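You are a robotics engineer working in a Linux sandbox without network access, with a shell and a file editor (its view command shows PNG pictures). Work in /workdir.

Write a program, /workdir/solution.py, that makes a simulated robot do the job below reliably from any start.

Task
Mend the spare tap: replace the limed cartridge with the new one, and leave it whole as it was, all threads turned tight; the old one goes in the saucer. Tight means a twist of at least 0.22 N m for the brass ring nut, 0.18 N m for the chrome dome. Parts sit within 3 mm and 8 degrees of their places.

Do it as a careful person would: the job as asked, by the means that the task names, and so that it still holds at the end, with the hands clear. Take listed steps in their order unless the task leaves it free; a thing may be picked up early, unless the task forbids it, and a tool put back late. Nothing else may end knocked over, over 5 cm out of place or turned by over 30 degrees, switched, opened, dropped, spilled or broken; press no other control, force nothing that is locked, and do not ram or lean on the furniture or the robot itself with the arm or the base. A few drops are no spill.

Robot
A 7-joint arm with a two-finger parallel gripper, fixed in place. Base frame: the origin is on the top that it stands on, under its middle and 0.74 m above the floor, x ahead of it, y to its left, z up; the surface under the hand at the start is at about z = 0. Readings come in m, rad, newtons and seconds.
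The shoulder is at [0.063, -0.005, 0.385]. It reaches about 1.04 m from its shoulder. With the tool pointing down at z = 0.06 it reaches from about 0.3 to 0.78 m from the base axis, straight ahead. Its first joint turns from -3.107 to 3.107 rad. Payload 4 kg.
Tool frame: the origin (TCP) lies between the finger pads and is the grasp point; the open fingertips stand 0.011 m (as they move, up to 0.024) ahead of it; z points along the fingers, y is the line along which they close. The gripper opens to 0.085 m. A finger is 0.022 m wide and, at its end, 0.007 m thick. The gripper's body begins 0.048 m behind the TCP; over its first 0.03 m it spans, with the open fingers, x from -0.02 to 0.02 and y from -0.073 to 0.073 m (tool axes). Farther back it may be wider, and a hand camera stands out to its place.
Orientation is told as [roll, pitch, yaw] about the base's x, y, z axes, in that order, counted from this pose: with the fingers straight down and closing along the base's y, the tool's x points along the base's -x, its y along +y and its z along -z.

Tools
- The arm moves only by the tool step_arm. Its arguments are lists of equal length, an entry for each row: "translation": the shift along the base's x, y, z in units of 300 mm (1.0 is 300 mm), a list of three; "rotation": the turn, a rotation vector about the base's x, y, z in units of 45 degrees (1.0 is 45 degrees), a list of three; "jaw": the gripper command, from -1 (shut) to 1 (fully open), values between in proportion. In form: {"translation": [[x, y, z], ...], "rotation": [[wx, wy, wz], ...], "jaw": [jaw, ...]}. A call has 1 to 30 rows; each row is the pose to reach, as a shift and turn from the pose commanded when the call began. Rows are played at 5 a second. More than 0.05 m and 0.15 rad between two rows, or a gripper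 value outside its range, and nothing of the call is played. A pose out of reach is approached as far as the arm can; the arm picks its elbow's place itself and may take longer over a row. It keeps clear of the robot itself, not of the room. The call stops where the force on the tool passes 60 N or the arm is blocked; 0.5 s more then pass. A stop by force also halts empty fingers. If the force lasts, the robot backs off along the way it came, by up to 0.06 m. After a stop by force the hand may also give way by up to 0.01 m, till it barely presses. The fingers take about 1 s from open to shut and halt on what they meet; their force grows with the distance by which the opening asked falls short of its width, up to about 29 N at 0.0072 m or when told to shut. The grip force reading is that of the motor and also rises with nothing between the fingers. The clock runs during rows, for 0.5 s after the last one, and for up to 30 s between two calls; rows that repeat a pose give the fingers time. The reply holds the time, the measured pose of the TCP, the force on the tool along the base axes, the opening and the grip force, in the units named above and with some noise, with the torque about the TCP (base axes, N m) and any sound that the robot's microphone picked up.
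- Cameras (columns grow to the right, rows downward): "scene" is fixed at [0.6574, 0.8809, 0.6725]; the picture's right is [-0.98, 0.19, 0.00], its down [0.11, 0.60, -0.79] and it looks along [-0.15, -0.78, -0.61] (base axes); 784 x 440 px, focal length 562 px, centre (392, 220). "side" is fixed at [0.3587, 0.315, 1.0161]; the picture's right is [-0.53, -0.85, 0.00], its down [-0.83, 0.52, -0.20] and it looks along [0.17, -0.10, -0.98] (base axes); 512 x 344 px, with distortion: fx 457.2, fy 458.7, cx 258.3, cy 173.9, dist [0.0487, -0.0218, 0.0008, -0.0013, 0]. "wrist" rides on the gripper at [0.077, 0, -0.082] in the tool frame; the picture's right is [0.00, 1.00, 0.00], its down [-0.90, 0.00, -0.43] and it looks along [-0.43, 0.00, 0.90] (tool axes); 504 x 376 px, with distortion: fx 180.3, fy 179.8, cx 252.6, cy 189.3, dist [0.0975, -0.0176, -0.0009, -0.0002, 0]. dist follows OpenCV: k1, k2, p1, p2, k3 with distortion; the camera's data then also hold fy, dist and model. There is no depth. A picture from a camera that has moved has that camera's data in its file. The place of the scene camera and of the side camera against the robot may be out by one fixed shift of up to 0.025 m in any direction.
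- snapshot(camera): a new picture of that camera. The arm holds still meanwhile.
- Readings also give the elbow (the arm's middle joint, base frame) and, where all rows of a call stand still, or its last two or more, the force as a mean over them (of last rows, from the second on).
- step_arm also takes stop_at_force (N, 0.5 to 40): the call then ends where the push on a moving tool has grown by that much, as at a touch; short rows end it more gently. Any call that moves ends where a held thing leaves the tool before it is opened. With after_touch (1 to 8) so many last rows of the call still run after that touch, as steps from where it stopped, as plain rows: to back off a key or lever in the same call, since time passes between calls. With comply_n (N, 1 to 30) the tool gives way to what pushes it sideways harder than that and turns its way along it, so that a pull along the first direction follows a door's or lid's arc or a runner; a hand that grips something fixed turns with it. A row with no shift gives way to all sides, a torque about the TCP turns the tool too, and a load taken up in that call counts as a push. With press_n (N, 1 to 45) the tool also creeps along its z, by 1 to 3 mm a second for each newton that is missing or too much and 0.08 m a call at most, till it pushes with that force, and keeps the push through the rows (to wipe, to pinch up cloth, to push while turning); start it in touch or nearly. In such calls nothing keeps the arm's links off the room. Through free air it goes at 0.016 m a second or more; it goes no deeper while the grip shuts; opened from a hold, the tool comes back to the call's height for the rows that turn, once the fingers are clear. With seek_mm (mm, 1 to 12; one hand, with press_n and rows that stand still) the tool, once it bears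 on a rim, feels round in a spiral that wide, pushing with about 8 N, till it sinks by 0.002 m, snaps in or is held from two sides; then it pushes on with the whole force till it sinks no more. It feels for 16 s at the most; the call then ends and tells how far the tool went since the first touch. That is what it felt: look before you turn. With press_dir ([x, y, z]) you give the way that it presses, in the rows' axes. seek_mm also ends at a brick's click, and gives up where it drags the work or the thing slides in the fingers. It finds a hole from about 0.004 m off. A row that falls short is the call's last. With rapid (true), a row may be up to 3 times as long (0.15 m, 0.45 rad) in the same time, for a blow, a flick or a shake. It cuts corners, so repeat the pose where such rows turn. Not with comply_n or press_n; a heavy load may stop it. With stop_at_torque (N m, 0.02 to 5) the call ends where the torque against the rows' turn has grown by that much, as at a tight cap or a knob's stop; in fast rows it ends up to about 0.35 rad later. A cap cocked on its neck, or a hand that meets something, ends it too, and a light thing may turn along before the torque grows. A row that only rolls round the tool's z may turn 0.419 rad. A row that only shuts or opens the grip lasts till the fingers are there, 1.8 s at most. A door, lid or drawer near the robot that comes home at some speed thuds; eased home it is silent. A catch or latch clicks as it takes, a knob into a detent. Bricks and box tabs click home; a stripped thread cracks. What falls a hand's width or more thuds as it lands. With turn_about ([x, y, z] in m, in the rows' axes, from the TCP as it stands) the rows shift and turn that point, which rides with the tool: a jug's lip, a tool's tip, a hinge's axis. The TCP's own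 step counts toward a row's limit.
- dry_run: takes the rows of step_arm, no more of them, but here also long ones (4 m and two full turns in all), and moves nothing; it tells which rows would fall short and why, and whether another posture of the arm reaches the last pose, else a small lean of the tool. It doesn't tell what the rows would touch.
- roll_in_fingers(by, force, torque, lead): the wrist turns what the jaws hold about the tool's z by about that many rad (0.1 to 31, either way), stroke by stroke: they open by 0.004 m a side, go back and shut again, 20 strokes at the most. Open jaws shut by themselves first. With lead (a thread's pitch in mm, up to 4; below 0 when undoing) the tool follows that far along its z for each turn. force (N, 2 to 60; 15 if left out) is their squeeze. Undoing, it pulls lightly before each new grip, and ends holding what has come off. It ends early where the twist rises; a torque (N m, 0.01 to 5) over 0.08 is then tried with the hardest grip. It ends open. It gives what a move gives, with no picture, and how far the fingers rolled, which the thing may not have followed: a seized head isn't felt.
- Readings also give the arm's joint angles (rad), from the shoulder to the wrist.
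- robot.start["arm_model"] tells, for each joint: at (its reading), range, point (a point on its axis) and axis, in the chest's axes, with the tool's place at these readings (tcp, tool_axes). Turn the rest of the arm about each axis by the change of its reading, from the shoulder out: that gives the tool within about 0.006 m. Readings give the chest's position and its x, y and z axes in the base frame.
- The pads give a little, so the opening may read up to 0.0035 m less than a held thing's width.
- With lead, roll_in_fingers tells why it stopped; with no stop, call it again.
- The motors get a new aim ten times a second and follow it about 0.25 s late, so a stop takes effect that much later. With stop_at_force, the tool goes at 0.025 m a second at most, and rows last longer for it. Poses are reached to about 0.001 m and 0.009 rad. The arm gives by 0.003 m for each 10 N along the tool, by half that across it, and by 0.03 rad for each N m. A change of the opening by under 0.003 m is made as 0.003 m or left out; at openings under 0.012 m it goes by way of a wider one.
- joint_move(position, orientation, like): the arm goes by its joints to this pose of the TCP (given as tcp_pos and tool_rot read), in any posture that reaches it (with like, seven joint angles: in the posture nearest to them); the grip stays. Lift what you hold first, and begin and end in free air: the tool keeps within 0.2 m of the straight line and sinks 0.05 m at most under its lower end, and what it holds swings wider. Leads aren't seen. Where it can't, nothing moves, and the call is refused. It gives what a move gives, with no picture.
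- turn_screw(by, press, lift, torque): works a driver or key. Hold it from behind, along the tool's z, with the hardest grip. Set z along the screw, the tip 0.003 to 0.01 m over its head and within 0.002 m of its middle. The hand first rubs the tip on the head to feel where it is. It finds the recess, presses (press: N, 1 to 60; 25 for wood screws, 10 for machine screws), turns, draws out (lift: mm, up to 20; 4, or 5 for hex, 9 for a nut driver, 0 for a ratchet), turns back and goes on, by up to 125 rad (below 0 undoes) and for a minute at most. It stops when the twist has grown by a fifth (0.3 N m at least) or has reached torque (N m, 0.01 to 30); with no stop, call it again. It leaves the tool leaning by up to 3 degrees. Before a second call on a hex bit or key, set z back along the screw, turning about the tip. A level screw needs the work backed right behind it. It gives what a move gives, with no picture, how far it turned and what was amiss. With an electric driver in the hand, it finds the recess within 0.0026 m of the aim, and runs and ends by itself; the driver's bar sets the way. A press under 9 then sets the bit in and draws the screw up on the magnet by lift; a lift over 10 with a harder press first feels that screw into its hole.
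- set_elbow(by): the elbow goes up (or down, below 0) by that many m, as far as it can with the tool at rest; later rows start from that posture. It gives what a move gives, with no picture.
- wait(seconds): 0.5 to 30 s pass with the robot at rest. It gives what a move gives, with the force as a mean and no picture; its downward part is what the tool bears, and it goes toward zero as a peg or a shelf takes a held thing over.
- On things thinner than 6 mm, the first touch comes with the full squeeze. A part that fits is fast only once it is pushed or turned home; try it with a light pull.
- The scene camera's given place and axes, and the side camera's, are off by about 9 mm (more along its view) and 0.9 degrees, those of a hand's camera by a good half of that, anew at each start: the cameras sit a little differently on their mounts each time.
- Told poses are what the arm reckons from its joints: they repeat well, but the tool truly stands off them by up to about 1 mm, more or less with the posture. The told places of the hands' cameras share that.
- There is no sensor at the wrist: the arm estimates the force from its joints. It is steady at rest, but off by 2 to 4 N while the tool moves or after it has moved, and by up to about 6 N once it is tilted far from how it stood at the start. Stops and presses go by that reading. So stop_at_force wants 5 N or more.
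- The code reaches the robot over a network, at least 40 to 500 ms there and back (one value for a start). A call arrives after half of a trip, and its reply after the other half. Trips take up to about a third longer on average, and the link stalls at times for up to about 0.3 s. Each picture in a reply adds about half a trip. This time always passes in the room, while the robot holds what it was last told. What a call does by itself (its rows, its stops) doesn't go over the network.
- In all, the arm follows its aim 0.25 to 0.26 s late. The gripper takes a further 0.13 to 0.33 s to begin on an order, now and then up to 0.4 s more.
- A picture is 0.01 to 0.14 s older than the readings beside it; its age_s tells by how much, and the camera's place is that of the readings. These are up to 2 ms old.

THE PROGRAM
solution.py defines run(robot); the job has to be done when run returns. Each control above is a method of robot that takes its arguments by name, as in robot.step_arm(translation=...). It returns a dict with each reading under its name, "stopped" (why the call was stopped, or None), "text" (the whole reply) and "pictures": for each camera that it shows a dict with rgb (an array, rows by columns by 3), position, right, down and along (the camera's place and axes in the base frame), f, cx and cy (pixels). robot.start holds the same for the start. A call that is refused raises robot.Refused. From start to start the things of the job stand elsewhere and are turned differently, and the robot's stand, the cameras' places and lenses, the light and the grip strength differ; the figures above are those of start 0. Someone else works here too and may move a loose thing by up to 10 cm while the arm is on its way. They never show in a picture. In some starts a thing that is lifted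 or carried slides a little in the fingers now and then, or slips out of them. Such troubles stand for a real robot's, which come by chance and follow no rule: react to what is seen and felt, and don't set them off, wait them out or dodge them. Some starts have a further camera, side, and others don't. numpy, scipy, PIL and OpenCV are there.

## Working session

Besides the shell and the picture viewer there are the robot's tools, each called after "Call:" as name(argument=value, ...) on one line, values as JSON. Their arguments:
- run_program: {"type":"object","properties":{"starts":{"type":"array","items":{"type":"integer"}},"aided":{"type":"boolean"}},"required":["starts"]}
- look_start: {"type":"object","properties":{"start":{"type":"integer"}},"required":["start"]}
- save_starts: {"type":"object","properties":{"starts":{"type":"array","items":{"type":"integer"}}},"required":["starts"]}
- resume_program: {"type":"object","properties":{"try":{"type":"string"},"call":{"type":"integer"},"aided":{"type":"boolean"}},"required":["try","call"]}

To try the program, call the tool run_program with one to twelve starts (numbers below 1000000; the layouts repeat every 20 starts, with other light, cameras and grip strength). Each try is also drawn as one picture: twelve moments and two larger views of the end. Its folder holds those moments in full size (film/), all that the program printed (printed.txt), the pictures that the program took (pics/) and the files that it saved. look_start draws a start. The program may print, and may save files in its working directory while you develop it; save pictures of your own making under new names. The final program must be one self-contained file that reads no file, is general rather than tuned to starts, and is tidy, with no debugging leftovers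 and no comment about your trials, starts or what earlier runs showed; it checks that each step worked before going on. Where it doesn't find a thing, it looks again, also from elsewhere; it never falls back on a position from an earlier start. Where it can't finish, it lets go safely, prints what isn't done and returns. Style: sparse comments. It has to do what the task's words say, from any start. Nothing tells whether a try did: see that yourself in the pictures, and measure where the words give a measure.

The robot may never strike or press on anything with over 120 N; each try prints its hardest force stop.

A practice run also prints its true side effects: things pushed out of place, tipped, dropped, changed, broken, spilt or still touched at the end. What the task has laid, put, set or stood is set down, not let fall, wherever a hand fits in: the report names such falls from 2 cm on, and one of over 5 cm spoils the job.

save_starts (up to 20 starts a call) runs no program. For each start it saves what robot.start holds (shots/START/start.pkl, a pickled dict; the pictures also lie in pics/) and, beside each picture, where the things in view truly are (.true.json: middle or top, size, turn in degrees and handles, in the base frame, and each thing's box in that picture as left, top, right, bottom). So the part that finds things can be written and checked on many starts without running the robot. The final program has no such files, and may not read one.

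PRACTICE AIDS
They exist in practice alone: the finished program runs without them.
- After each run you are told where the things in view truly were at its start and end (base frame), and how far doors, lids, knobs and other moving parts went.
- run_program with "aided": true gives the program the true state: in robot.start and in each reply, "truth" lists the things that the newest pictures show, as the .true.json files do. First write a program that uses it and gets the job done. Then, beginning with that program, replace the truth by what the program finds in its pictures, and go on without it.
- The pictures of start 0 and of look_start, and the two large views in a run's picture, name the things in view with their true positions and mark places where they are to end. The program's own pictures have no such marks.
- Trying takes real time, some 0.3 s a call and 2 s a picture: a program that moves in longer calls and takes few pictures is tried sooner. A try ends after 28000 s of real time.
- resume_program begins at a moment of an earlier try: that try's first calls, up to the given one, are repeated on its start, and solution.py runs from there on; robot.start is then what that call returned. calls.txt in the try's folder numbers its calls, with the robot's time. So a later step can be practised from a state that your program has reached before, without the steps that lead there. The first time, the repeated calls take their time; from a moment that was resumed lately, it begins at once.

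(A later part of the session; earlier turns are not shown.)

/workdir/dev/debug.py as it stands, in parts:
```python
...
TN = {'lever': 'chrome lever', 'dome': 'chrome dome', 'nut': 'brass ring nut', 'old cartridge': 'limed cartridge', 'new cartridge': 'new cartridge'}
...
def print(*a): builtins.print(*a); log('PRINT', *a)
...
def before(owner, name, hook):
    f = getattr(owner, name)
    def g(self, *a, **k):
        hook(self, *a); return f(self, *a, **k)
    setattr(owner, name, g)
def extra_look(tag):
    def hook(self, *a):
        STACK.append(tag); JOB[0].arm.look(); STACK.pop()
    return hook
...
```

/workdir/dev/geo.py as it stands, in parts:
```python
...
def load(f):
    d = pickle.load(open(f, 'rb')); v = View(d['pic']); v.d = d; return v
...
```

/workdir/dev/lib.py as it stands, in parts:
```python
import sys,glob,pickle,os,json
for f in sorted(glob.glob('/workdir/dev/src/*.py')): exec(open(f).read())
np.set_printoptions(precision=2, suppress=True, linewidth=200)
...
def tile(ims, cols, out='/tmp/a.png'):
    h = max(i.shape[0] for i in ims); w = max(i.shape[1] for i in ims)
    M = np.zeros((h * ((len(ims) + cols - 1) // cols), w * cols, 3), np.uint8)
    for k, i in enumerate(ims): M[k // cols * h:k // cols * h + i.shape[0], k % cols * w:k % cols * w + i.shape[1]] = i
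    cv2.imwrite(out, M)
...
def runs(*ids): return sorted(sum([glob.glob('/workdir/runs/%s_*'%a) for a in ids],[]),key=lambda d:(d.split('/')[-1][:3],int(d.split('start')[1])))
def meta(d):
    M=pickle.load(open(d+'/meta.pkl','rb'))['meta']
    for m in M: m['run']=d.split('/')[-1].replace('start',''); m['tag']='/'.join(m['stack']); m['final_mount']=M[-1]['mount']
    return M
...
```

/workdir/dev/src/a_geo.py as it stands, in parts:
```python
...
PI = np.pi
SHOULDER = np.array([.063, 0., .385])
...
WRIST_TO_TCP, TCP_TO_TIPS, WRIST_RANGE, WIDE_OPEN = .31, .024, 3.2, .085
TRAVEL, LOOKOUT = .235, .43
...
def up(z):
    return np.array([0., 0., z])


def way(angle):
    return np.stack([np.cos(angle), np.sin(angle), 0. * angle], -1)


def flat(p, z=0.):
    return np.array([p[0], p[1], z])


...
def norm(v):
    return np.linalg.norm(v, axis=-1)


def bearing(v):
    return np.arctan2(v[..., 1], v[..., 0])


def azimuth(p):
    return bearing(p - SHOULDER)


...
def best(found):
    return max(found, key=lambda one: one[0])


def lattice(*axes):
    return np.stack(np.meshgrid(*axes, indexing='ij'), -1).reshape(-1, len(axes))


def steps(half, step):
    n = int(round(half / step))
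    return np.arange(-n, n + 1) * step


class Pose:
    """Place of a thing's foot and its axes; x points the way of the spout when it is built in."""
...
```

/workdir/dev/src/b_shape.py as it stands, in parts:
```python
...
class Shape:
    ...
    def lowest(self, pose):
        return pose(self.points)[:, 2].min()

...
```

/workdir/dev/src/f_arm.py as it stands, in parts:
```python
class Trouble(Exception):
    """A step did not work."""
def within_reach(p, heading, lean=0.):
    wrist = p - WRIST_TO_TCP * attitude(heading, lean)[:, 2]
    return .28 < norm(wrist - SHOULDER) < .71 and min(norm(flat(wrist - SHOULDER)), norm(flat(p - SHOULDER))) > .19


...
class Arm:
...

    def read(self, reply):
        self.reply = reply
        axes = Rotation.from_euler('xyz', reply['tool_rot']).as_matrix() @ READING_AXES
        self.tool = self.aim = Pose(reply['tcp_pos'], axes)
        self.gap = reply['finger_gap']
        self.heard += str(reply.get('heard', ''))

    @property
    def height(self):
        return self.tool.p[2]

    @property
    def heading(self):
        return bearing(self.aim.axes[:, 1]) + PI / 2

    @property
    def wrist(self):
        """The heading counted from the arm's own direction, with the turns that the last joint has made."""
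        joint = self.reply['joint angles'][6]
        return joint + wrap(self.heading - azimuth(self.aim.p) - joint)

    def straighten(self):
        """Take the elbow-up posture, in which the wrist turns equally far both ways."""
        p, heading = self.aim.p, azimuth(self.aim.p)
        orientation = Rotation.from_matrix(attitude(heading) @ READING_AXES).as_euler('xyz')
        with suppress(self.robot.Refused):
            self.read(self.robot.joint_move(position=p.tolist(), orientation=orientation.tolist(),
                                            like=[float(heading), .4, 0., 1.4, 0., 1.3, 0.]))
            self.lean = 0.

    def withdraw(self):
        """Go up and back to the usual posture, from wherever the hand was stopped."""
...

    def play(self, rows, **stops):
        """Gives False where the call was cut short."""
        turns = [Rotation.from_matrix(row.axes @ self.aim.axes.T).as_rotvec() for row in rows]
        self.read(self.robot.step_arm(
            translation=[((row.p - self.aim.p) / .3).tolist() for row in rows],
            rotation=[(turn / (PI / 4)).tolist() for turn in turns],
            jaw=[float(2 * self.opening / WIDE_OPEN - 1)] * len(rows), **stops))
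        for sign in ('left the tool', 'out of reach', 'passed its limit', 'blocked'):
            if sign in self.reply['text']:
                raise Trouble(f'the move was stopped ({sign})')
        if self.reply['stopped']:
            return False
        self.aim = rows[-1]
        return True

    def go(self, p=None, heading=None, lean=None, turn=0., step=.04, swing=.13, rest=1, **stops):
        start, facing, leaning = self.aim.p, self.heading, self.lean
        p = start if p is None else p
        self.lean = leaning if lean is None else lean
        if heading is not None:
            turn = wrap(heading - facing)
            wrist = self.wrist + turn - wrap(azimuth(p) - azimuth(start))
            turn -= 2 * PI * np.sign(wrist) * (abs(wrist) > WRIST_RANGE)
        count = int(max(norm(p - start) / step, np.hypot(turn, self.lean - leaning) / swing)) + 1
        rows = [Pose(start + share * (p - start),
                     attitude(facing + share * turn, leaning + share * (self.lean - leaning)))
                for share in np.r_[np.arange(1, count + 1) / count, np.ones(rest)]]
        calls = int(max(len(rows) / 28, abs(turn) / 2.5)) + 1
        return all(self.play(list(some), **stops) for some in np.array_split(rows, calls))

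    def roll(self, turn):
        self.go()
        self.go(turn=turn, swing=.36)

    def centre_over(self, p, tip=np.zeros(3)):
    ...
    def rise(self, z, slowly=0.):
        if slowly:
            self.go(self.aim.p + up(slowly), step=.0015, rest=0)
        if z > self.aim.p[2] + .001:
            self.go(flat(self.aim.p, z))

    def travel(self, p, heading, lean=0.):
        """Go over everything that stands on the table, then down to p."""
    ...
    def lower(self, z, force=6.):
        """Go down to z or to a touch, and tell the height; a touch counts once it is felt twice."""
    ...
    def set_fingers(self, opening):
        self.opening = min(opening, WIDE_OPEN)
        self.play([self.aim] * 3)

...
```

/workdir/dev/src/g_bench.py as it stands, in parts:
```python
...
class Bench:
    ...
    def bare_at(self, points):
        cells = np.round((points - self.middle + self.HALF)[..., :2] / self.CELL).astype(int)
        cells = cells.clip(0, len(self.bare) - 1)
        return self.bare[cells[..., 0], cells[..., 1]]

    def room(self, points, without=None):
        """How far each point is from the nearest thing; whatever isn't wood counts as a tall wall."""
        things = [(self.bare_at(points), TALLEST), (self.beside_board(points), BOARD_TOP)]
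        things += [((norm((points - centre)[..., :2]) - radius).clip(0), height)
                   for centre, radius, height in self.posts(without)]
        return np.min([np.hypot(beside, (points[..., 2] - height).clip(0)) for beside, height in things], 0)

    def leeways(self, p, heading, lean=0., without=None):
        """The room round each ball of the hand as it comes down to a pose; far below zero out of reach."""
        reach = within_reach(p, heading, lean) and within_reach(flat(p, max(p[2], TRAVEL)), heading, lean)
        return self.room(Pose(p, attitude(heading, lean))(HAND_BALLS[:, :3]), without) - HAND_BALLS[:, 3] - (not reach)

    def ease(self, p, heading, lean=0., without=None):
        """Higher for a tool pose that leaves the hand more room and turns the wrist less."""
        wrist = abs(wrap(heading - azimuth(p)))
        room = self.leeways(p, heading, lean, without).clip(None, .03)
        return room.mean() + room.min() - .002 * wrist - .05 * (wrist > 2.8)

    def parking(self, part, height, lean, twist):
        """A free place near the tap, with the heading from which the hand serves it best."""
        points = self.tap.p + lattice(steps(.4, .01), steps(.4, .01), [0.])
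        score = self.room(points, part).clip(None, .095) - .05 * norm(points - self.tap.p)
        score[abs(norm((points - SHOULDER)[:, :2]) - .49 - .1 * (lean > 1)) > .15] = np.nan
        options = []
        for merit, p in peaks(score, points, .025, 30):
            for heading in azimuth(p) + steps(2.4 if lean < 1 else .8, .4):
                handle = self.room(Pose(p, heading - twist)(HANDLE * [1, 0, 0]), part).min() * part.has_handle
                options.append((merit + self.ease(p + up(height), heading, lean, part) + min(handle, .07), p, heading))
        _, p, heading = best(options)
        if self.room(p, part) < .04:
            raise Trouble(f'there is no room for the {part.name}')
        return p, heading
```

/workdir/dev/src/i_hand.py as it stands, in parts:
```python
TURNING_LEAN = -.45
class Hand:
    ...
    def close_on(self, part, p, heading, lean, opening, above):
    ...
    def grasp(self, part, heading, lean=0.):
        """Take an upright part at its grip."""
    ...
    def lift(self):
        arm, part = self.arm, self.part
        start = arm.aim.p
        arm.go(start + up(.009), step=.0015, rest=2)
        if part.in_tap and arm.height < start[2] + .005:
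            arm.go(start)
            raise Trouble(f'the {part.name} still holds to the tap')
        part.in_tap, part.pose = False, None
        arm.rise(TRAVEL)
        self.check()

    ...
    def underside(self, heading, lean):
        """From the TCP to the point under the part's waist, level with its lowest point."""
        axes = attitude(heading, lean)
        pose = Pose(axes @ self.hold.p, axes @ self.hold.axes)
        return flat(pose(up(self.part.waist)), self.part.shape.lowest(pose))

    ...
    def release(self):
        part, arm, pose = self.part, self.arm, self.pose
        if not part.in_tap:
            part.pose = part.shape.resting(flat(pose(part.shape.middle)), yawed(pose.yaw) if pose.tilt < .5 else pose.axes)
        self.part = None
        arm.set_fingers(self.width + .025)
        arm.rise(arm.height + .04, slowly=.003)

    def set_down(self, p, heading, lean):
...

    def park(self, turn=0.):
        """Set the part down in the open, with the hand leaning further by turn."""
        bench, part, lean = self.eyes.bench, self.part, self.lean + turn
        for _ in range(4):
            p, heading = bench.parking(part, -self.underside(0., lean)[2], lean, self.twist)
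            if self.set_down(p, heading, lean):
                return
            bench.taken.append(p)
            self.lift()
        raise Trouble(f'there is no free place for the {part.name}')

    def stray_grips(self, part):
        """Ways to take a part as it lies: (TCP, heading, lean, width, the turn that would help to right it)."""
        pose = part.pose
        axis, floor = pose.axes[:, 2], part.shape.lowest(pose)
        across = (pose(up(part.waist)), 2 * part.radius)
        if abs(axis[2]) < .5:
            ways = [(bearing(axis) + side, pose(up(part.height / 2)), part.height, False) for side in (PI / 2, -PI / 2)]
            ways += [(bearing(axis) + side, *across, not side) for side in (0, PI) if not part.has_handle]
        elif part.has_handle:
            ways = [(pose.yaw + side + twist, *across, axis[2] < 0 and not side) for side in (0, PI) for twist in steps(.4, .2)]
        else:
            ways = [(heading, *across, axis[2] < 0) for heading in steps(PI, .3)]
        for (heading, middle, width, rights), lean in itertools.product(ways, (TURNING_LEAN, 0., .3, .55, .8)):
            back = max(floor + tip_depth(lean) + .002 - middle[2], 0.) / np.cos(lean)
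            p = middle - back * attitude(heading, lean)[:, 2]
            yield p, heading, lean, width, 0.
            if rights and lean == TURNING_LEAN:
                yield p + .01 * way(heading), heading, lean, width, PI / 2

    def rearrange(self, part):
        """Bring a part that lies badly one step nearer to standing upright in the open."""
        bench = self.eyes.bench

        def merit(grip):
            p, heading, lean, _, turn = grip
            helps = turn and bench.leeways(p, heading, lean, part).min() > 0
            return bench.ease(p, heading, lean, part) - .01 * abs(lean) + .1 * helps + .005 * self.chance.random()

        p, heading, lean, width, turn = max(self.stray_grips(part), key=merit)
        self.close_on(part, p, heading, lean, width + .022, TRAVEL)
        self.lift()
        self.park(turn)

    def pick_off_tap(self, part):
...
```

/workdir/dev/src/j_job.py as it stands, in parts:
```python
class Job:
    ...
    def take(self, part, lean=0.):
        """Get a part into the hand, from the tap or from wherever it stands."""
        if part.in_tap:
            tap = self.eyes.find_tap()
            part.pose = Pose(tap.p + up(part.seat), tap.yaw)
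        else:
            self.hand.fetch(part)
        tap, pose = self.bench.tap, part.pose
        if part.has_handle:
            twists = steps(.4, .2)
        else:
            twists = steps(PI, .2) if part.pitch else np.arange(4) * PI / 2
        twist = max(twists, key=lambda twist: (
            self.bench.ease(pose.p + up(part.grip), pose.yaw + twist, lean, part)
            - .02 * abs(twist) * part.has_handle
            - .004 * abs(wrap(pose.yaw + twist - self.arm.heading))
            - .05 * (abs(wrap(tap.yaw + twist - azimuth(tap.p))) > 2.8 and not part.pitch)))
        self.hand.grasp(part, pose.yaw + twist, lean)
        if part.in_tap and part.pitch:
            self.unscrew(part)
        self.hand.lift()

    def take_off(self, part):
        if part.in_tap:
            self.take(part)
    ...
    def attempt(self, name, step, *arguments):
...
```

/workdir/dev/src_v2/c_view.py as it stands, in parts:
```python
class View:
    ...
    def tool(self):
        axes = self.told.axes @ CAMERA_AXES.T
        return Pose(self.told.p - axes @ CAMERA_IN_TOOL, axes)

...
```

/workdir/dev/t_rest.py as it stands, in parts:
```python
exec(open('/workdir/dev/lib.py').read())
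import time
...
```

```bash
cd /workdir; cat runs/028_start45/log.txt
```

```text
go 60 5.7 [0.289 0.39  0.33 ] E [0.207 0.112 0.763] el -0.07 [ 0.69  0.46 -0.52  1.58  0.24  1.16 -0.21] 
straight 7.7 [0.287 0.39  0.33 ] E [0.158 0.137 0.771] el -0.01 [ 0.98  0.41 -0.09  1.59  0.04  1.14 -0.03] 
elbow -0.03 10.2 [0.288 0.39  0.33 ] E [0.245 0.1   0.749] el -0.11 [ 0.53  0.53 -0.8   1.57  0.4   1.21 -0.35] 
elbow 0.10 11.8 [0.288 0.389 0.33 ] E [0.201 0.114 0.765] el -0.06 [ 0.71  0.45 -0.48  1.59  0.22  1.15 -0.2 ] out of reach, approached as far as the arm can: row 1
turn- 15.8 [0.288 0.39  0.33 ] E [0.151 0.138 0.772] el -0.01 [ 1.02  0.4  -0.02  1.6   0.    1.13 -1.99] 
elbow -0.03 18.3 [0.288 0.39  0.33 ] E [0.253 0.094 0.747] el -0.12 [ 0.49  0.55 -0.86  1.58  0.43  1.21 -2.38] 
elbow 0.10 20.6 [0.288 0.39  0.33 ] E [0.16  0.134 0.771] el -0.02 [ 0.96  0.41 -0.1   1.6   0.04  1.14 -2.03] out of reach, approached as far as the arm can: row 1
turn0 24.7 [0.288 0.389 0.33 ] E [0.209 0.11  0.763] el -0.07 [ 0.67  0.46 -0.55  1.59  0.26  1.16 -0.23] 
go 75 26.1 [0.178 0.435 0.33 ] E [0.186 0.144 0.76 ] el -0.08 [ 0.89  0.48 -0.62  1.58  0.3   1.17 -0.27] 
straight 28.1 [0.179 0.435 0.33 ] E [0.127 0.153 0.771] el -0.02 [ 1.19  0.41 -0.16  1.6   0.07  1.14 -0.05] 
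elbow -0.03 30.5 [0.18  0.435 0.33 ] E [0.231 0.142 0.742] el -0.13 [ 0.73  0.57 -0.92  1.58  0.47  1.23 -0.41] 
elbow 0.10 32.4 [0.179 0.435 0.33 ] E [0.152 0.148 0.768] el -0.05 [ 1.05  0.43 -0.37  1.59  0.17  1.15 -0.14] out of reach, approached as far as the arm can: row 1
turn- 36.5 [0.179 0.435 0.33 ] E [0.101 0.159 0.772] el 0.00 [ 1.35  0.4   0.07  1.61 -0.03  1.13 -1.96] 
elbow -0.03 39.2 [0.18  0.435 0.33 ] E [0.223 0.141 0.746] el -0.12 [ 0.75  0.55 -0.87  1.58  0.44  1.21 -2.39] 
elbow 0.10 41.4 [0.18  0.435 0.33 ] E [0.129 0.153 0.771] el -0.02 [ 1.18  0.41 -0.17  1.6   0.08  1.14 -2.06] out of reach, approached as far as the arm can: row 1
turn0 45.5 [0.18  0.435 0.33 ] E [0.186 0.144 0.76 ] el -0.08 [ 0.89  0.48 -0.62  1.59  0.3   1.17 -0.26] 
go 85 46.7 [0.102 0.448 0.33 ] E [0.166 0.164 0.758] el -0.09 [ 1.03  0.49 -0.67  1.59  0.32  1.18 -0.29] 
straight 49.0 [0.103 0.448 0.33 ] E [0.093 0.164 0.771] el -0.02 [ 1.4   0.41 -0.1   1.6   0.04  1.14 -0.03] 
elbow -0.03 51.4 [0.103 0.448 0.33 ] E [0.197 0.168 0.746] el -0.12 [ 0.92  0.55 -0.87  1.58  0.44  1.22 -0.39] 
elbow 0.10 53.6 [0.103 0.448 0.33 ] E [0.102 0.163 0.77 ] el -0.02 [ 1.35  0.41 -0.17  1.59  0.07  1.14 -0.06] out of reach, approached as far as the arm can: row 1
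turn- 57.6 [0.102 0.448 0.33 ] E [0.05  0.168 0.77 ] el 0.03 [ 1.67  0.41  0.27  1.61 -0.12  1.15 -1.88] 
elbow -0.03 60.9 [0.102 0.448 0.33 ] E [0.199 0.17  0.744] el -0.12 [ 0.92  0.56 -0.88  1.58  0.45  1.23 -2.4 ] 
elbow 0.10 62.9 [0.102 0.448 0.33 ] E [0.12  0.163 0.768] el -0.04 [ 1.25  0.43 -0.32  1.59  0.15  1.15 -2.12] out of reach, approached as far as the arm can: row 1
turn0 66.9 [0.102 0.448 0.33 ] E [0.188 0.165 0.75 ] el -0.11 [ 0.95  0.53 -0.82  1.58  0.4   1.2  -0.36] 
go 94 68.2 [0.032 0.448 0.33 ] E [0.165 0.184 0.748] el -0.11 [ 1.09  0.54 -0.85  1.59  0.42  1.21 -0.38] 
straight 71.0 [0.032 0.448 0.33 ] E [0.059 0.165 0.772] el -0.01 [ 1.61  0.4  -0.04  1.6   0.02  1.14 -0.01] 
elbow -0.03 73.5 [0.031 0.449 0.33 ] E [0.168 0.187 0.746] el -0.12 [ 1.08  0.55 -0.87  1.58  0.44  1.22 -0.4 ] 
elbow 0.10 75.8 [0.031 0.449 0.33 ] E [0.076 0.167 0.771] el -0.02 [ 1.51  0.41 -0.18  1.6   0.09  1.14 -0.07] out of reach, approached as far as the arm can: row 1
turn- 79.9 [0.032 0.448 0.33 ] E [0.037 0.162 0.773] el 0.01 [ 1.74  0.4   0.16  1.61 -0.07  1.13 -1.93] 
elbow -0.03 82.7 [0.032 0.449 0.33 ] E [0.169 0.186 0.746] el -0.12 [ 1.08  0.55 -0.88  1.59  0.45  1.21 -2.4 ] 
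elbow 0.10 84.9 [0.032 0.449 0.33 ] E [0.077 0.166 0.771] el -0.03 [ 1.5   0.41 -0.19  1.6   0.09  1.13 -2.07] out of reach, approached as far as the arm can: row 1
turn0 88.9 [0.031 0.449 0.33 ] E [0.136 0.178 0.759] el -0.09 [ 1.2   0.49 -0.66  1.59  0.32  1.18 -0.28] 
elbow -0.04 90.8 [0.032 0.449 0.33 ] E [0.211 0.204 0.721] el -0.16 [ 0.97  0.66 -1.13  1.58  0.62  1.3  -0.55] 
roll- 95.1 [0.031 0.449 0.33 ] E [0.107 0.17  0.767] el -0.06 [ 1.33  0.44 -0.44  1.6   0.2   1.15 -2.78] 
roll+ 102.6 [0.031 0.449 0.33 ] E [0.292 0.275 0.603] el -0.25 [ 0.91  1.04 -1.69  1.58  1.04  1.67  1.69] 
roll- 110.1 [0.032 0.449 0.33 ] E [0.11  0.17  0.767] el -0.06 [ 1.32  0.44 -0.45  1.6   0.21  1.14 -2.79] 
roll0 114.5 [0.031 0.449 0.33 ] E [0.212 0.204 0.72 ] el -0.16 [ 0.97  0.66 -1.13  1.58  0.61  1.3  -0.54] 
go 105 116.0 [-0.053  0.434  0.33 ] E [0.174 0.232 0.717] el -0.17 [ 1.15  0.67 -1.15  1.58  0.63  1.31 -0.56] 
elbow 0.20 118.0 [-0.054  0.435  0.33 ] E [0.088 0.183 0.763] el -0.07 [ 1.45  0.46 -0.55  1.59  0.25  1.16 -0.22] out of reach, approached as far as the arm can: row 1
elbow -0.05 120.1 [-0.054  0.435  0.33 ] E [0.173 0.231 0.718] el -0.17 [ 1.15  0.67 -1.14  1.58  0.62  1.31 -0.55] 
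go 115 121.3 [-0.128  0.407  0.33 ] E [0.132 0.249 0.716] el -0.17 [ 1.32  0.68 -1.17  1.58  0.64  1.31 -0.58] 
elbow 0.20 123.2 [-0.127  0.407  0.33 ] E [0.067 0.191 0.76 ] el -0.08 [ 1.57  0.48 -0.65  1.59  0.31  1.18 -0.28] out of reach, approached as far as the arm can: row 1
elbow -0.05 125.2 [-0.127  0.408  0.33 ] E [0.134 0.25  0.715] el -0.17 [ 1.32  0.68 -1.18  1.58  0.65  1.32 -0.58] 
go 125 126.4 [-0.195  0.368  0.33 ] E [0.091 0.263 0.712] el -0.17 [ 1.49  0.7  -1.2   1.58  0.66  1.33 -0.59] 
elbow 0.20 127.8 [-0.195  0.368  0.33 ] E [0.068 0.227 0.739] el -0.13 [ 1.57  0.58 -0.97  1.59  0.5   1.24 -0.44] out of reach, approached as far as the arm can: row 1
elbow -0.05 129.3 [-0.194  0.369  0.33 ] E [0.102 0.281 0.695] el -0.19 [ 1.46  0.76 -1.3   1.58  0.74  1.38 -0.65] 
go 135 130.5 [-0.256  0.318  0.33 ] E [0.052 0.288 0.692] el -0.20 [ 1.63  0.77 -1.32  1.58  0.75  1.39 -0.67] 
elbow 0.20 131.8 [-0.256  0.318  0.33 ] E [0.043 0.257 0.717] el -0.17 [ 1.67  0.67 -1.16  1.58  0.63  1.31 -0.57] out of reach, approached as far as the arm can: row 1
elbow -0.05 133.3 [-0.255  0.318  0.33 ] E [0.057 0.307 0.672] el -0.21 [ 1.62  0.83 -1.42  1.58  0.83  1.45 -0.74] 
go 115 135.1 [-0.127  0.407  0.33 ] E [0.164 0.288 0.674] el -0.21 [ 1.26  0.83 -1.42  1.59  0.83  1.44 -0.73] 
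go 94 136.9 [0.032 0.449 0.33 ] E [0.258 0.231 0.676] el -0.21 [ 0.9   0.82 -1.4   1.58  0.82  1.43 -0.71] 
go 60 139.2 [0.288 0.39  0.331] E [0.348 0.084 0.68 ] el -0.20 [ 0.32  0.81 -1.37  1.57  0.8   1.43 -0.7 ] 
elbow 0.30 141.7 [0.288 0.39  0.33 ] E [0.2   0.114 0.765] el -0.06 [ 0.72  0.45 -0.48  1.59  0.22  1.15 -0.2 ] out of reach, approached as far as the arm can: row 1
go 94 144.0 [0.031 0.449 0.33 ] E [0.137 0.178 0.758] el -0.09 [ 1.19  0.49 -0.66  1.59  0.32  1.18 -0.28] 
straight 146.4 [0.032 0.449 0.33 ] E [0.06  0.166 0.772] el -0.01 [ 1.6   0.4  -0.04  1.6   0.02  1.14 -0.01] 
go 125 149.6 [-0.196  0.369  0.33 ] E [0.059 0.216 0.746] el -0.12 [ 1.61  0.55 -0.88  1.59  0.44  1.22 -0.4 ] 
straight 149.6 [-0.196  0.369  0.33 ] E [0.059 0.216 0.746] el -0.12 [ 1.61  0.55 -0.88  1.59  0.44  1.22 -0.4 ] 
go 135 151.0 [-0.256  0.318  0.33 ] E [0.04  0.249 0.724] el -0.16 [ 1.69  0.65 -1.11  1.59  0.6   1.28 -0.54] 
straight 151.0 [-0.256  0.318  0.33 ] E [0.04  0.249 0.724] el -0.16 [ 1.69  0.65 -1.11  1.59  0.6   1.28 -0.54] 
```

```bash
cd /workdir; grep -n -A12 "> fetch ( new cartridge)" runs/027_start21/log.txt | head -24 | cut -c1-200; grep -n "> close_on ( new\|> parking ( new\|< parking\|< examine\|< inspect" runs/027_start21/log.txt | head -8| cut -c1-200;  grep -n -A6 "> fetch ( new cartridge)" runs/027_start45/log.txt | head -8 | cut -c1-200; grep -n "> close_on ( new" runs/027_start45/log.txt; for s in 3 6 22 59; do grep -A22 "> grasp ( old" runs/027_start$s/log.txt | grep -A4 "> lift" | grep step_arm | cut -c1-120; done
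```

```text
75:  > fetch ( new cartridge)
76-   > inspect ( new cartridge)
77-   < inspect False cpu 0.0
78-   > search ( new cartridge)
79-    > examine ( [ 0.2144 -0.1941  0.    ])
80-     . 49 step_arm  t 104.5 [0.2998, -0.1229, 0.2351] F [-0.7, 1.9, 0.7] Tz 0.13 gap 0.0851 q7 -0.274 el -0.01 
81-     . 50 step_arm  t 105.9 [0.3002, -0.1227, 0.1843] F [-2.2, 1.7, 0.3] Tz 0.14 gap 0.0851 q7 -0.318 el -0.01 
82-     pic 16
83-     . 52 step_arm  t 107.6 [0.3004, -0.1227, 0.2354] F [-2.2, 0.4, -1.6] Tz 0.06 gap 0.0851 q7 -0.288 el -0.01 
84-     . 53 step_arm  t 110.8 [0.3106, -0.1324, 0.2352] F [-3.0, 1.0, -1.5] Tz 0.06 gap 0.0851 q7 -1.653 el 0.01 
85-     . 54 step_arm  t 113.7 [0.3188, -0.14, 0.2353] F [-2.9, 1.8, -1.3] Tz 0.04 gap 0.0851 q7 -2.8 el 0.04 
86-     . 55 step_arm  t 115.5 [0.3186, -0.1395, 0.0891] F [-1.8, 1.3, 0.3] Tz 0.11 gap 0.0851 q7 -2.428 el 0.02 
87-     pic 17
--
819:   > fetch ( new cartridge)
820-    > inspect ( new cartridge)
821-     . 465 step_arm  t 1102.5 [0.4417, 0.0676, 0.2347] F [-0.7, 0.9, 0.3] Tz -0.01 gap 0.034 q7 -0.695 el -0.06 
822-     . 466 step_arm  t 1104.3 [0.441, 0.0671, 0.1051] F [-0.9, 0.8, 0.8] Tz 0.03 gap 0.034 q7 -0.812 el -0.05 
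823-     pic 77
824-     fit (1.3762 P(0.5091 0.0460 0.0000 y-5.2 t0))
825-     < find_key P(0.5091 0.0460 0.0000 y-3.0 t0) cpu 0.0
826-     fit (1.3774 P(0.5091 0.0460 0.0000 y-5.3 t0))
827-    < inspect True cpu 0.2
828-   > grasp ( new cartridge -0.0917 0.0000)
77:   < inspect False cpu 0.0
92:    < examine new cartridge cpu 4.6
94:   < inspect False cpu 0.0
96:    > close_on ( new cartridge [ 0.2149 -0.1951  0.0284] 0.0000 -0.4500 0.0570)
109:     > parking ( new cartridge 0.0288 -0.4500 0.0936)
110:     < parking ([0.5082 0.0459 0.    ] 0.1028) cpu 0.1
139:   < inspect True cpu 0.2
168:   < parking ([ 0.6084 -0.0141  0.    ] -0.0258) cpu 0.2
119:  > fetch ( new cartridge)
120-   > inspect ( new cartridge)
121-   < inspect False cpu 0.0
122-   > search ( new cartridge)
123-    > examine ( [0.1256 0.2579 0.    ])
124-     . 81 step_arm  t 152.8 [0.0862, 0.3896, 0.3293] F [1.7, 0.7, -0.4] Tz -0.01 gap 0.0852 q7 -0.279 el -0.07 stops so far: 1
125-     . 82 step_arm  t 156.5 [0.1369, 0.3284, 0.2352] F [-0.4, 1.6, -0.4] Tz -0.16 gap 0.0852 q7 1.26 el -0.15 stops so far: 1
148:    > close_on ( new cartridge [0.1304 0.2556 0.0284] 1.5000 -0.4500 0.0570)
    . 241 step_arm  t 436.9 [0.5435, 0.0633, 0.1917] F [-0.5, 1.2, -1.6] Tz -0.03 gap 0.0089 q7 -1.223 el -0.06 
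    . 242 step_arm  t 438.3 [0.5427, 0.0631, 0.2356] F [0.7, 3.0, -0.7] Tz -0.17 gap 0.0089 q7 -1.096 el -0.07 
    . 237 step_arm  t 400.5 [0.513, 0.1531, 0.1907] F [0.6, 0.1, -0.8] Tz 0.07 gap 0.0087 q7 0.044 el -0.20 
    . 238 step_arm  t 401.8 [0.5131, 0.153, 0.2352] F [1.0, 1.8, 0.8] Tz 0.11 gap 0.0087 q7 0.113 el -0.20 
    . 238 step_arm  t 382.6 [0.5737, 0.0647, 0.1909] F [-1.3, 2.0, 0.2] Tz -0.18 gap 0.0089 q7 -0.059 el -0.24 
    . 239 step_arm  t 383.8 [0.5733, 0.0642, 0.2351] F [-1.1, 0.0, 0.2] Tz -0.17 gap 0.0089 q7 0.0 el -0.25 
    . 244 step_arm  t 387.3 [0.4306, 0.2741, 0.1892] F [0.7, 0.2, -1.1] Tz 0.06 gap 0.0088 q7 -0.826 el -0.14 
    . 245 step_arm  t 388.5 [0.4302, 0.2748, 0.2351] F [0.8, -1.4, 0.0] Tz 0.09 gap 0.0088 q7 -0.768 el -0.13 
```

```bash
cd /workdir; cat > /tmp/b.py <<'E'
exec(open('/workdir/dev/lib.py').read())
ims=[]
for d in runs('027'):
    D=pickle.load(open(d+'/meta.pkl','rb')); b=D['bare']
    im=cv2.applyColorMap(np.clip(b/.1*255,0,255).astype(np.uint8),cv2.COLORMAP_VIRIDIS); im[b==0]=0
    im=cv2.resize(im,None,fx=2,fy=2,interpolation=cv2.INTER_NEAREST)
    M=D['meta']
    def px(p): c=(np.array(p[:2])-D['middle'][:2]+.55)/.005*2; return int(c[1]),int(c[0])
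    for n,t in M[14]['truth'].items():
        cv2.circle(im,px(t.get('centre',t.get('top'))),4,(0,0,255),-1)
    cv2.circle(im,px(SHOULDER),6,(255,255,255),-1); cv2.putText(im,d[-8:],(3,14),0,.5,(255,255,255))
    ims.append(im)
tile(ims,3)
E
python3 /tmp/b.py
```

```text
(no output)
```

View /tmp/a.png

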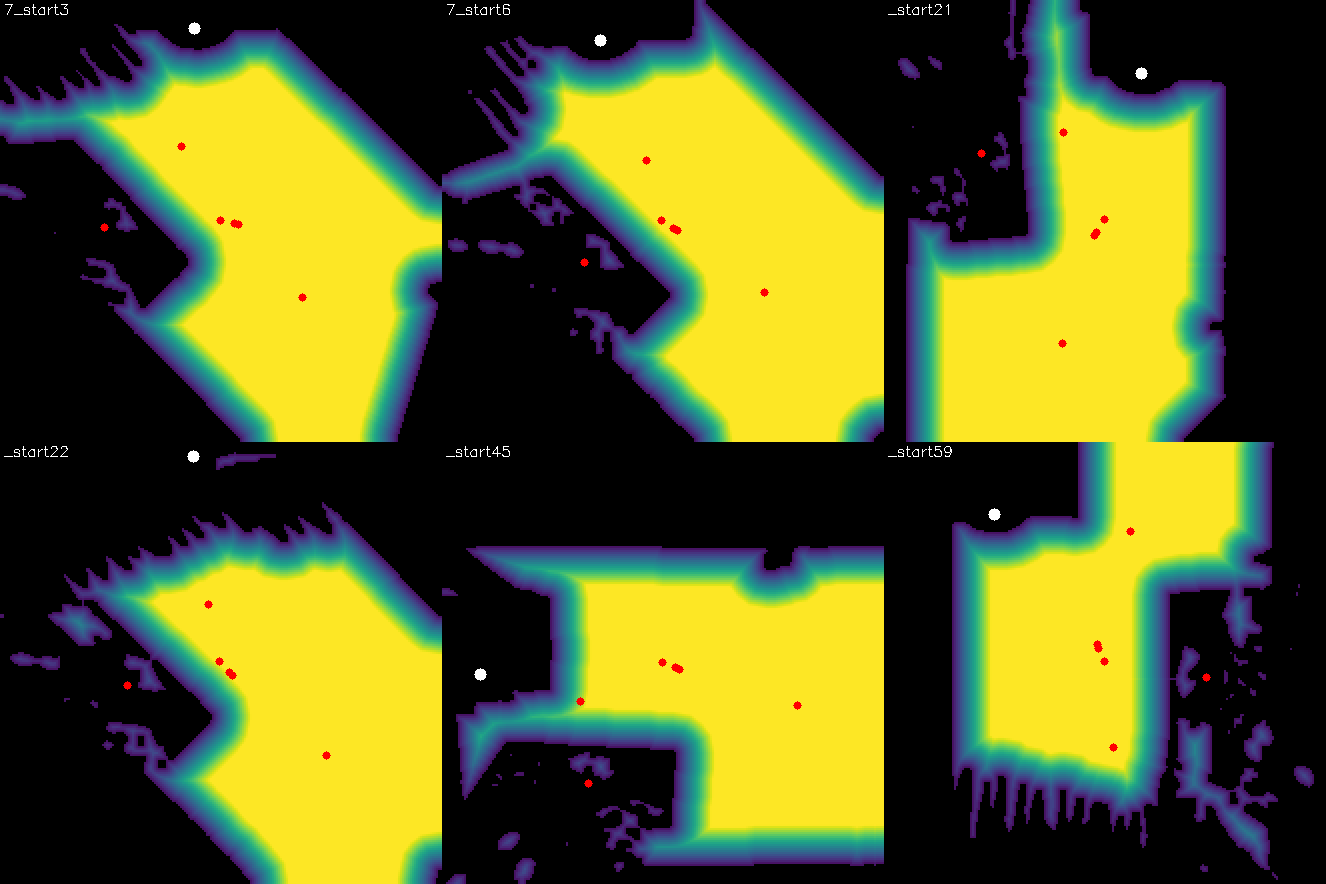

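```bash
cd /workdir; cat > /tmp/b.py <<'E'
exec(open('/workdir/dev/lib.py').read())
ims=[]
for d in ['runs/027_start21','runs/027_start59']:
    M=meta(d)
    for m in M:
        if m['stack'][-1]=='chart': ims.append(cv2.imdecode(m['png'],1)[:,:,::-1])
tile(ims,3)
E
python3 /tmp/b.py
```

```text
(no output)
```

View /tmp/a.png

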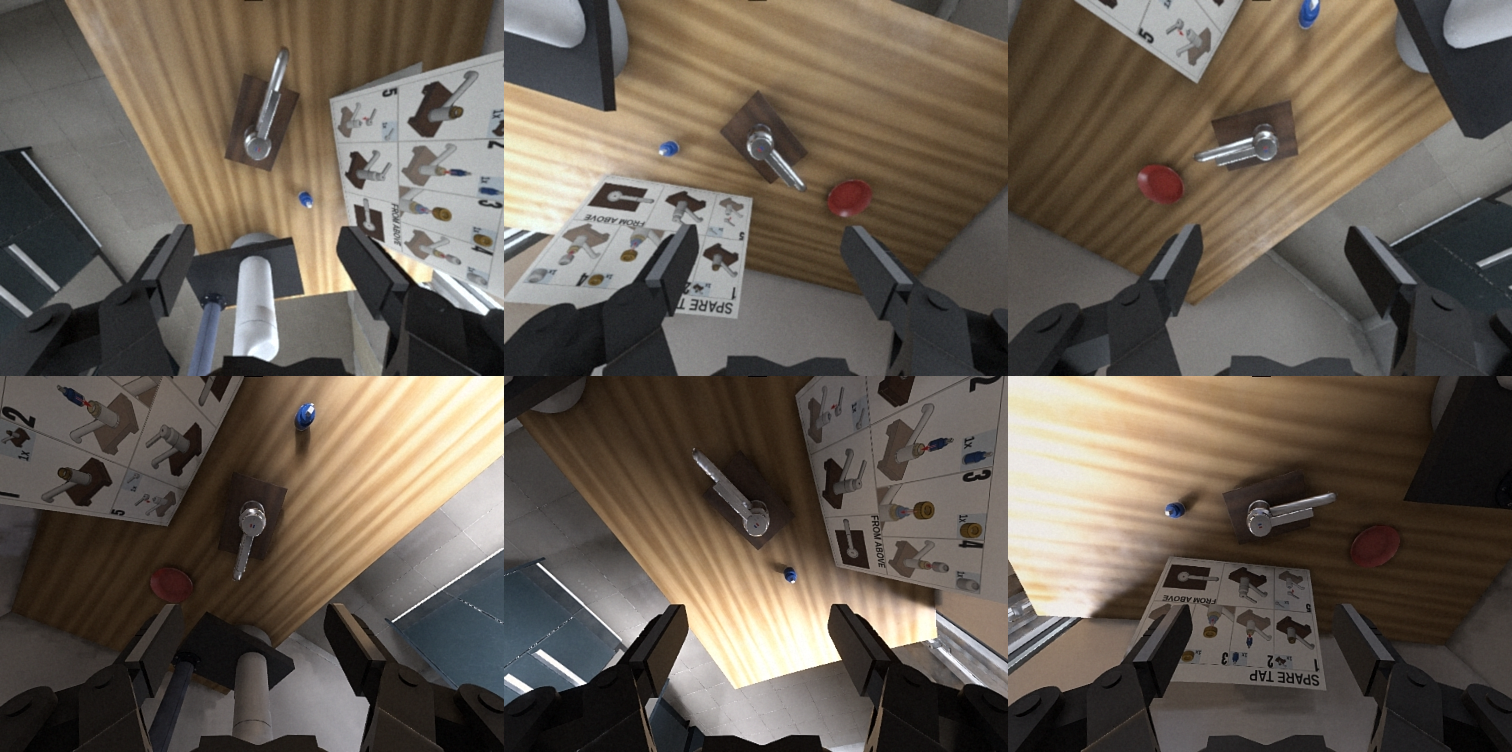

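```bash
cd /workdir; cp -r dev/src dev/src_v3; python3 - <<'E'
import re
def sub(f,a,b,n=1):
    p='/workdir/dev/src/'+f; s=open(p).read(); assert s.count(a)>=1,(f,a); open(p,'w').write(s.replace(a,b) if n==0 else s.replace(a,b,n))
sub('f_arm.py','return .28 < norm','return .26 < norm')
sub('f_arm.py','''    def play(self, rows, **stops):
        """Gives False where the call was cut short."""
        turns = [Rotation.from_matrix(row.axes @ self.aim.axes.T).as_rotvec() for row in rows]
        self.read(self.robot.step_arm(
            translation=[((row.p - self.aim.p) / .3).tolist() for row in rows],
            rotation=[(turn / (PI / 4)).tolist() for turn in turns],
            jaw=[float(2 * self.opening / WIDE_OPEN - 1)] * len(rows), **stops))
        for sign in''','''    def move_elbow(self, by):
        with suppress(self.robot.Refused):
            self.read(self.robot.set_elbow(by=by))

    def offsets(self, rows):
        shifts = np.array([row.p - self.aim.p for row in rows])
        return shifts, Rotation.from_matrix([row.axes @ self.aim.axes.T for row in rows]).as_rotvec()

    def play(self, rows, **stops):
        """Gives False where the call was cut short."""
        for _ in range(4):
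            shifts, turns = self.offsets(rows)
            self.read(self.robot.step_arm(translation=(shifts / .3).tolist(), rotation=(turns / (PI / 4)).tolist(),
                                          jaw=[float(2 * self.opening / WIDE_OPEN - 1)] * len(rows), **stops))
            if "near the robot's body" not in self.reply['text']:
                break
            self.move_elbow(-.025)
            shifts, turns = self.offsets(rows)
            rows = rows[np.argmin(norm(shifts) + .3 * norm(turns)):]
        for sign in''')
sub('f_arm.py','''        return all(self.play(list(some), **stops) for some in np.array_split(rows, calls))

    def roll(self, turn):
        self.go()
        self.go(turn=turn, swing=.36)
''','''        for some in np.array_split(rows, calls):
            if not self.play(list(some), **stops):
                return False
            if count > 5 and not stops and abs(self.elbow_aside) > .18:
                self.move_elbow(.06)
        return True

    def roll(self, turn):
        self.go()
        self.go(turn=turn, swing=.2)
''')
sub('f_arm.py','''    def straighten(self):''','''    @property
    def elbow_aside(self):
        wrist = self.tool(up(-WRIST_TO_TCP))
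        return (self.reply['elbow'] - SHOULDER) @ way(azimuth(wrist) + PI / 2)

    def straighten(self):''')
sub('i_hand.py','''        if part.in_tap and arm.height < start[2] + .005:
            arm.go(start)
            raise Trouble(f'the {part.name} still holds to the tap')
''','''        if part.in_tap and not (arm.height > start[2] + .005 and arm.go(start + up(.04), step=.002, stop_at_force=9)):
            arm.go(flat(start, max(start[2], arm.height - .009)), step=.003)
            raise Trouble(f'the {part.name} still holds to the tap')
''')
sub('i_hand.py','''        arm.rise(arm.height + .04, slowly=.003)
''','''        arm.rise(0., slowly=.003)
        arm.go(arm.aim(up(-.04)), step=.01)
''')
sub('i_hand.py','''    def park(self, turn=0.):
        """Set the part down in the open, with the hand leaning further by turn."""
        bench, part, lean = self.eyes.bench, self.part, self.lean + turn
        for _ in range(4):
            p, heading = bench.parking(part, -self.underside(0., lean)[2], lean, self.twist)
''','''    def park(self, turn=0., next_grip=()):
        """Set the part down in the open, with the hand leaning further by turn.

        next_grip is the (change of heading, lean) of a later grip that needs room, too.
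        """
        bench, part, lean = self.eyes.bench, self.part, self.lean + turn
        for _ in range(4):
            p, heading = bench.parking(part, -self.underside(0., lean)[2], self.twist, [(0., lean), *next_grip])
''')
sub('g_bench.py','''    def parking(self, part, height, lean, twist):
        """A free place near the tap, with the heading from which the hand serves it best."""
        points = self.tap.p + lattice(steps(.4, .01), steps(.4, .01), [0.])
        score = self.room(points, part).clip(None, .095) - .05 * norm(points - self.tap.p)
''','''    def parking(self, part, height, twist, grips):
        """A free place near the tap, with the heading that suits the grips, each a (change of heading, lean)."""
        lean = grips[0][1]
        points = self.tap.p + lattice(steps(.4, .01), steps(.4, .01), [0.])
        score = self.room(points, part).clip(None, .095) - .05 * norm(points - self.tap.p)
        score -= .1 * (abs(azimuth(points)) - PI / 2).clip(0)
''')
sub('g_bench.py','''                options.append((merit + self.ease(p + up(height), heading, lean, part) + min(handle, .07), p, heading))
''','''                ease = sum(self.ease(p + up(height), heading + turn, lean, part) for turn, lean in grips)
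                options.append((merit + ease + min(handle, .07), p, heading))
''')
sub('g_bench.py','''        lean = grips[0][1]
''','''        level = grips[0][1] > 1
''')
sub('g_bench.py','.1 * (lean > 1))','.1 * level)')
sub('g_bench.py','steps(2.4 if lean < 1 else .8, .4)','steps(.8 if level else 2.4, .4)')
sub('i_hand.py','''        p, heading, lean, width, turn = max(self.stray_grips(part), key=merit)
        self.close_on(part, p, heading, lean, width + .022, TRAVEL)
        self.lift()
        self.park(turn)
''','''        pose = part.pose
        lying = abs(pose.axes[2, 2]) < .5
        if lying and part.has_handle and self.tip_over(part):
            return
        p, heading, lean, width, turn = max(self.stray_grips(part), key=merit)
        self.close_on(part, p, heading, lean, width + .022, TRAVEL)
        self.lift()
        righting = bearing(pose.axes[:, 2 * lying]) - heading
        self.park(turn, [(righting, TURNING_LEAN)] * int(not turn and pose.tilt > .5))
''')
sub('i_hand.py','''    def rearrange(self, part):''','''    def tip_over(self, part):
        """Push the lever from its side on to its foot, if there is room for that."""
        arm, bench, pose = self.arm, self.eyes.bench, part.pose
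        axis = bearing(pose.axes[:, 2])
        start, end = (flat(pose.p, .031 + TCP_TO_TIPS) + out * way(axis) for out in (.041, .005))
        heading = max(axis + np.array([PI / 2, -PI / 2]), key=lambda one: bench.ease(start, one, 0., part))
        landing = flat(pose([[0., 0., -.02], [.08, 0., -.02]]))
        if part.shape.lowest(pose) > .003 or bench.room(landing, part).min() < .03 or min(
                bench.leeways(p, heading, 0., part).min() for p in (start, end)) < 0:
            return False
        arm.opening = 0.
        arm.travel(start + up(.05), heading)
        if arm.lower(start[2]) < start[2] + .003:
            arm.go(end, step=.003, stop_at_force=10)
        arm.rise(start[2] + .05)
        part.pose = Pose(flat(pose.p) - part.radius * way(axis), pose.yaw)
        return True

    def rearrange(self, part):''')
sub('i_hand.py','''        landing = flat(pose([[0., 0., -.02], [.08, 0., -.02]]))
''','''        landing = pose([[0., 0., -.02], [.08, 0., -.02]]) * [1, 1, 0]
''')
sub('j_job.py','''        self.hand.grasp(part, pose.yaw + twist, lean)
''','''        try:
            self.hand.grasp(part, pose.yaw + twist, lean)
        except Trouble:
            if part.in_tap:
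                part.in_tap, part.pose = False, None
            raise
''')
E
cat > dev/hooks.py <<'E'
before(Hand, 'let_go', extra_look('recover'))
# --- drop drill
DRILL = ['lever'] * 4
def drill(job):
    arm, hand = job.arm, job.hand
    rng = np.random.default_rng(int(abs(arm.robot.start['tcp_pos'][1]) * 1e4) + 1)
    job.attempt('survey', job.survey)
    need = [p for p in job.parts if p.name in DRILL]
    last = max([job.parts.index(p) for p in need if p.in_tap] + [-1])
    for p in job.parts[:min(last + 1, 3)]:
        if not job.attempt('off', job.take_off, p): return
    for name in DRILL:
        part = [p for p in job.parts if p.name == name][0]
        def toss():
            job.take(part)
            for _ in range(200):
                p = job.bench.tap.p + np.r_[rng.uniform(-.2, .2, 2), 0]
                if job.bench.bare_at(p) > .1 and within_reach(flat(p, .235), azimuth(p), .9) and norm(p - job.bench.tap.p) > .03: break
            lean = rng.uniform(-.6, 1.1); h = azimuth(p) + rng.uniform(-1, 1) * .7
            arm.travel(flat(p, .235), h, lean)
            if job.bench.room(p, part) > .1: arm.go(flat(p, rng.uniform(.12, .235)))
            hand.part = None; arm.set_fingers(.085); arm.robot.wait(seconds=1); arm.withdraw()
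        if not job.attempt('toss', toss): return
        extra_look('tossed')(None)
        t = TRUTH.get(TN[name]); t0 = arm.robot.t
        ok = job.attempt('fetch', hand.fetch, part); t2 = TRUTH.get(TN[name])
        builtins.print(name, t['centre'], t.get('tilt'), '->', ok, t2.get('tilt'), '%.0f s' % (arm.robot.t - t0))
        if not ok: return
Job.run = drill
E
dev/build.sh
```

```text
1505 solution.py
```

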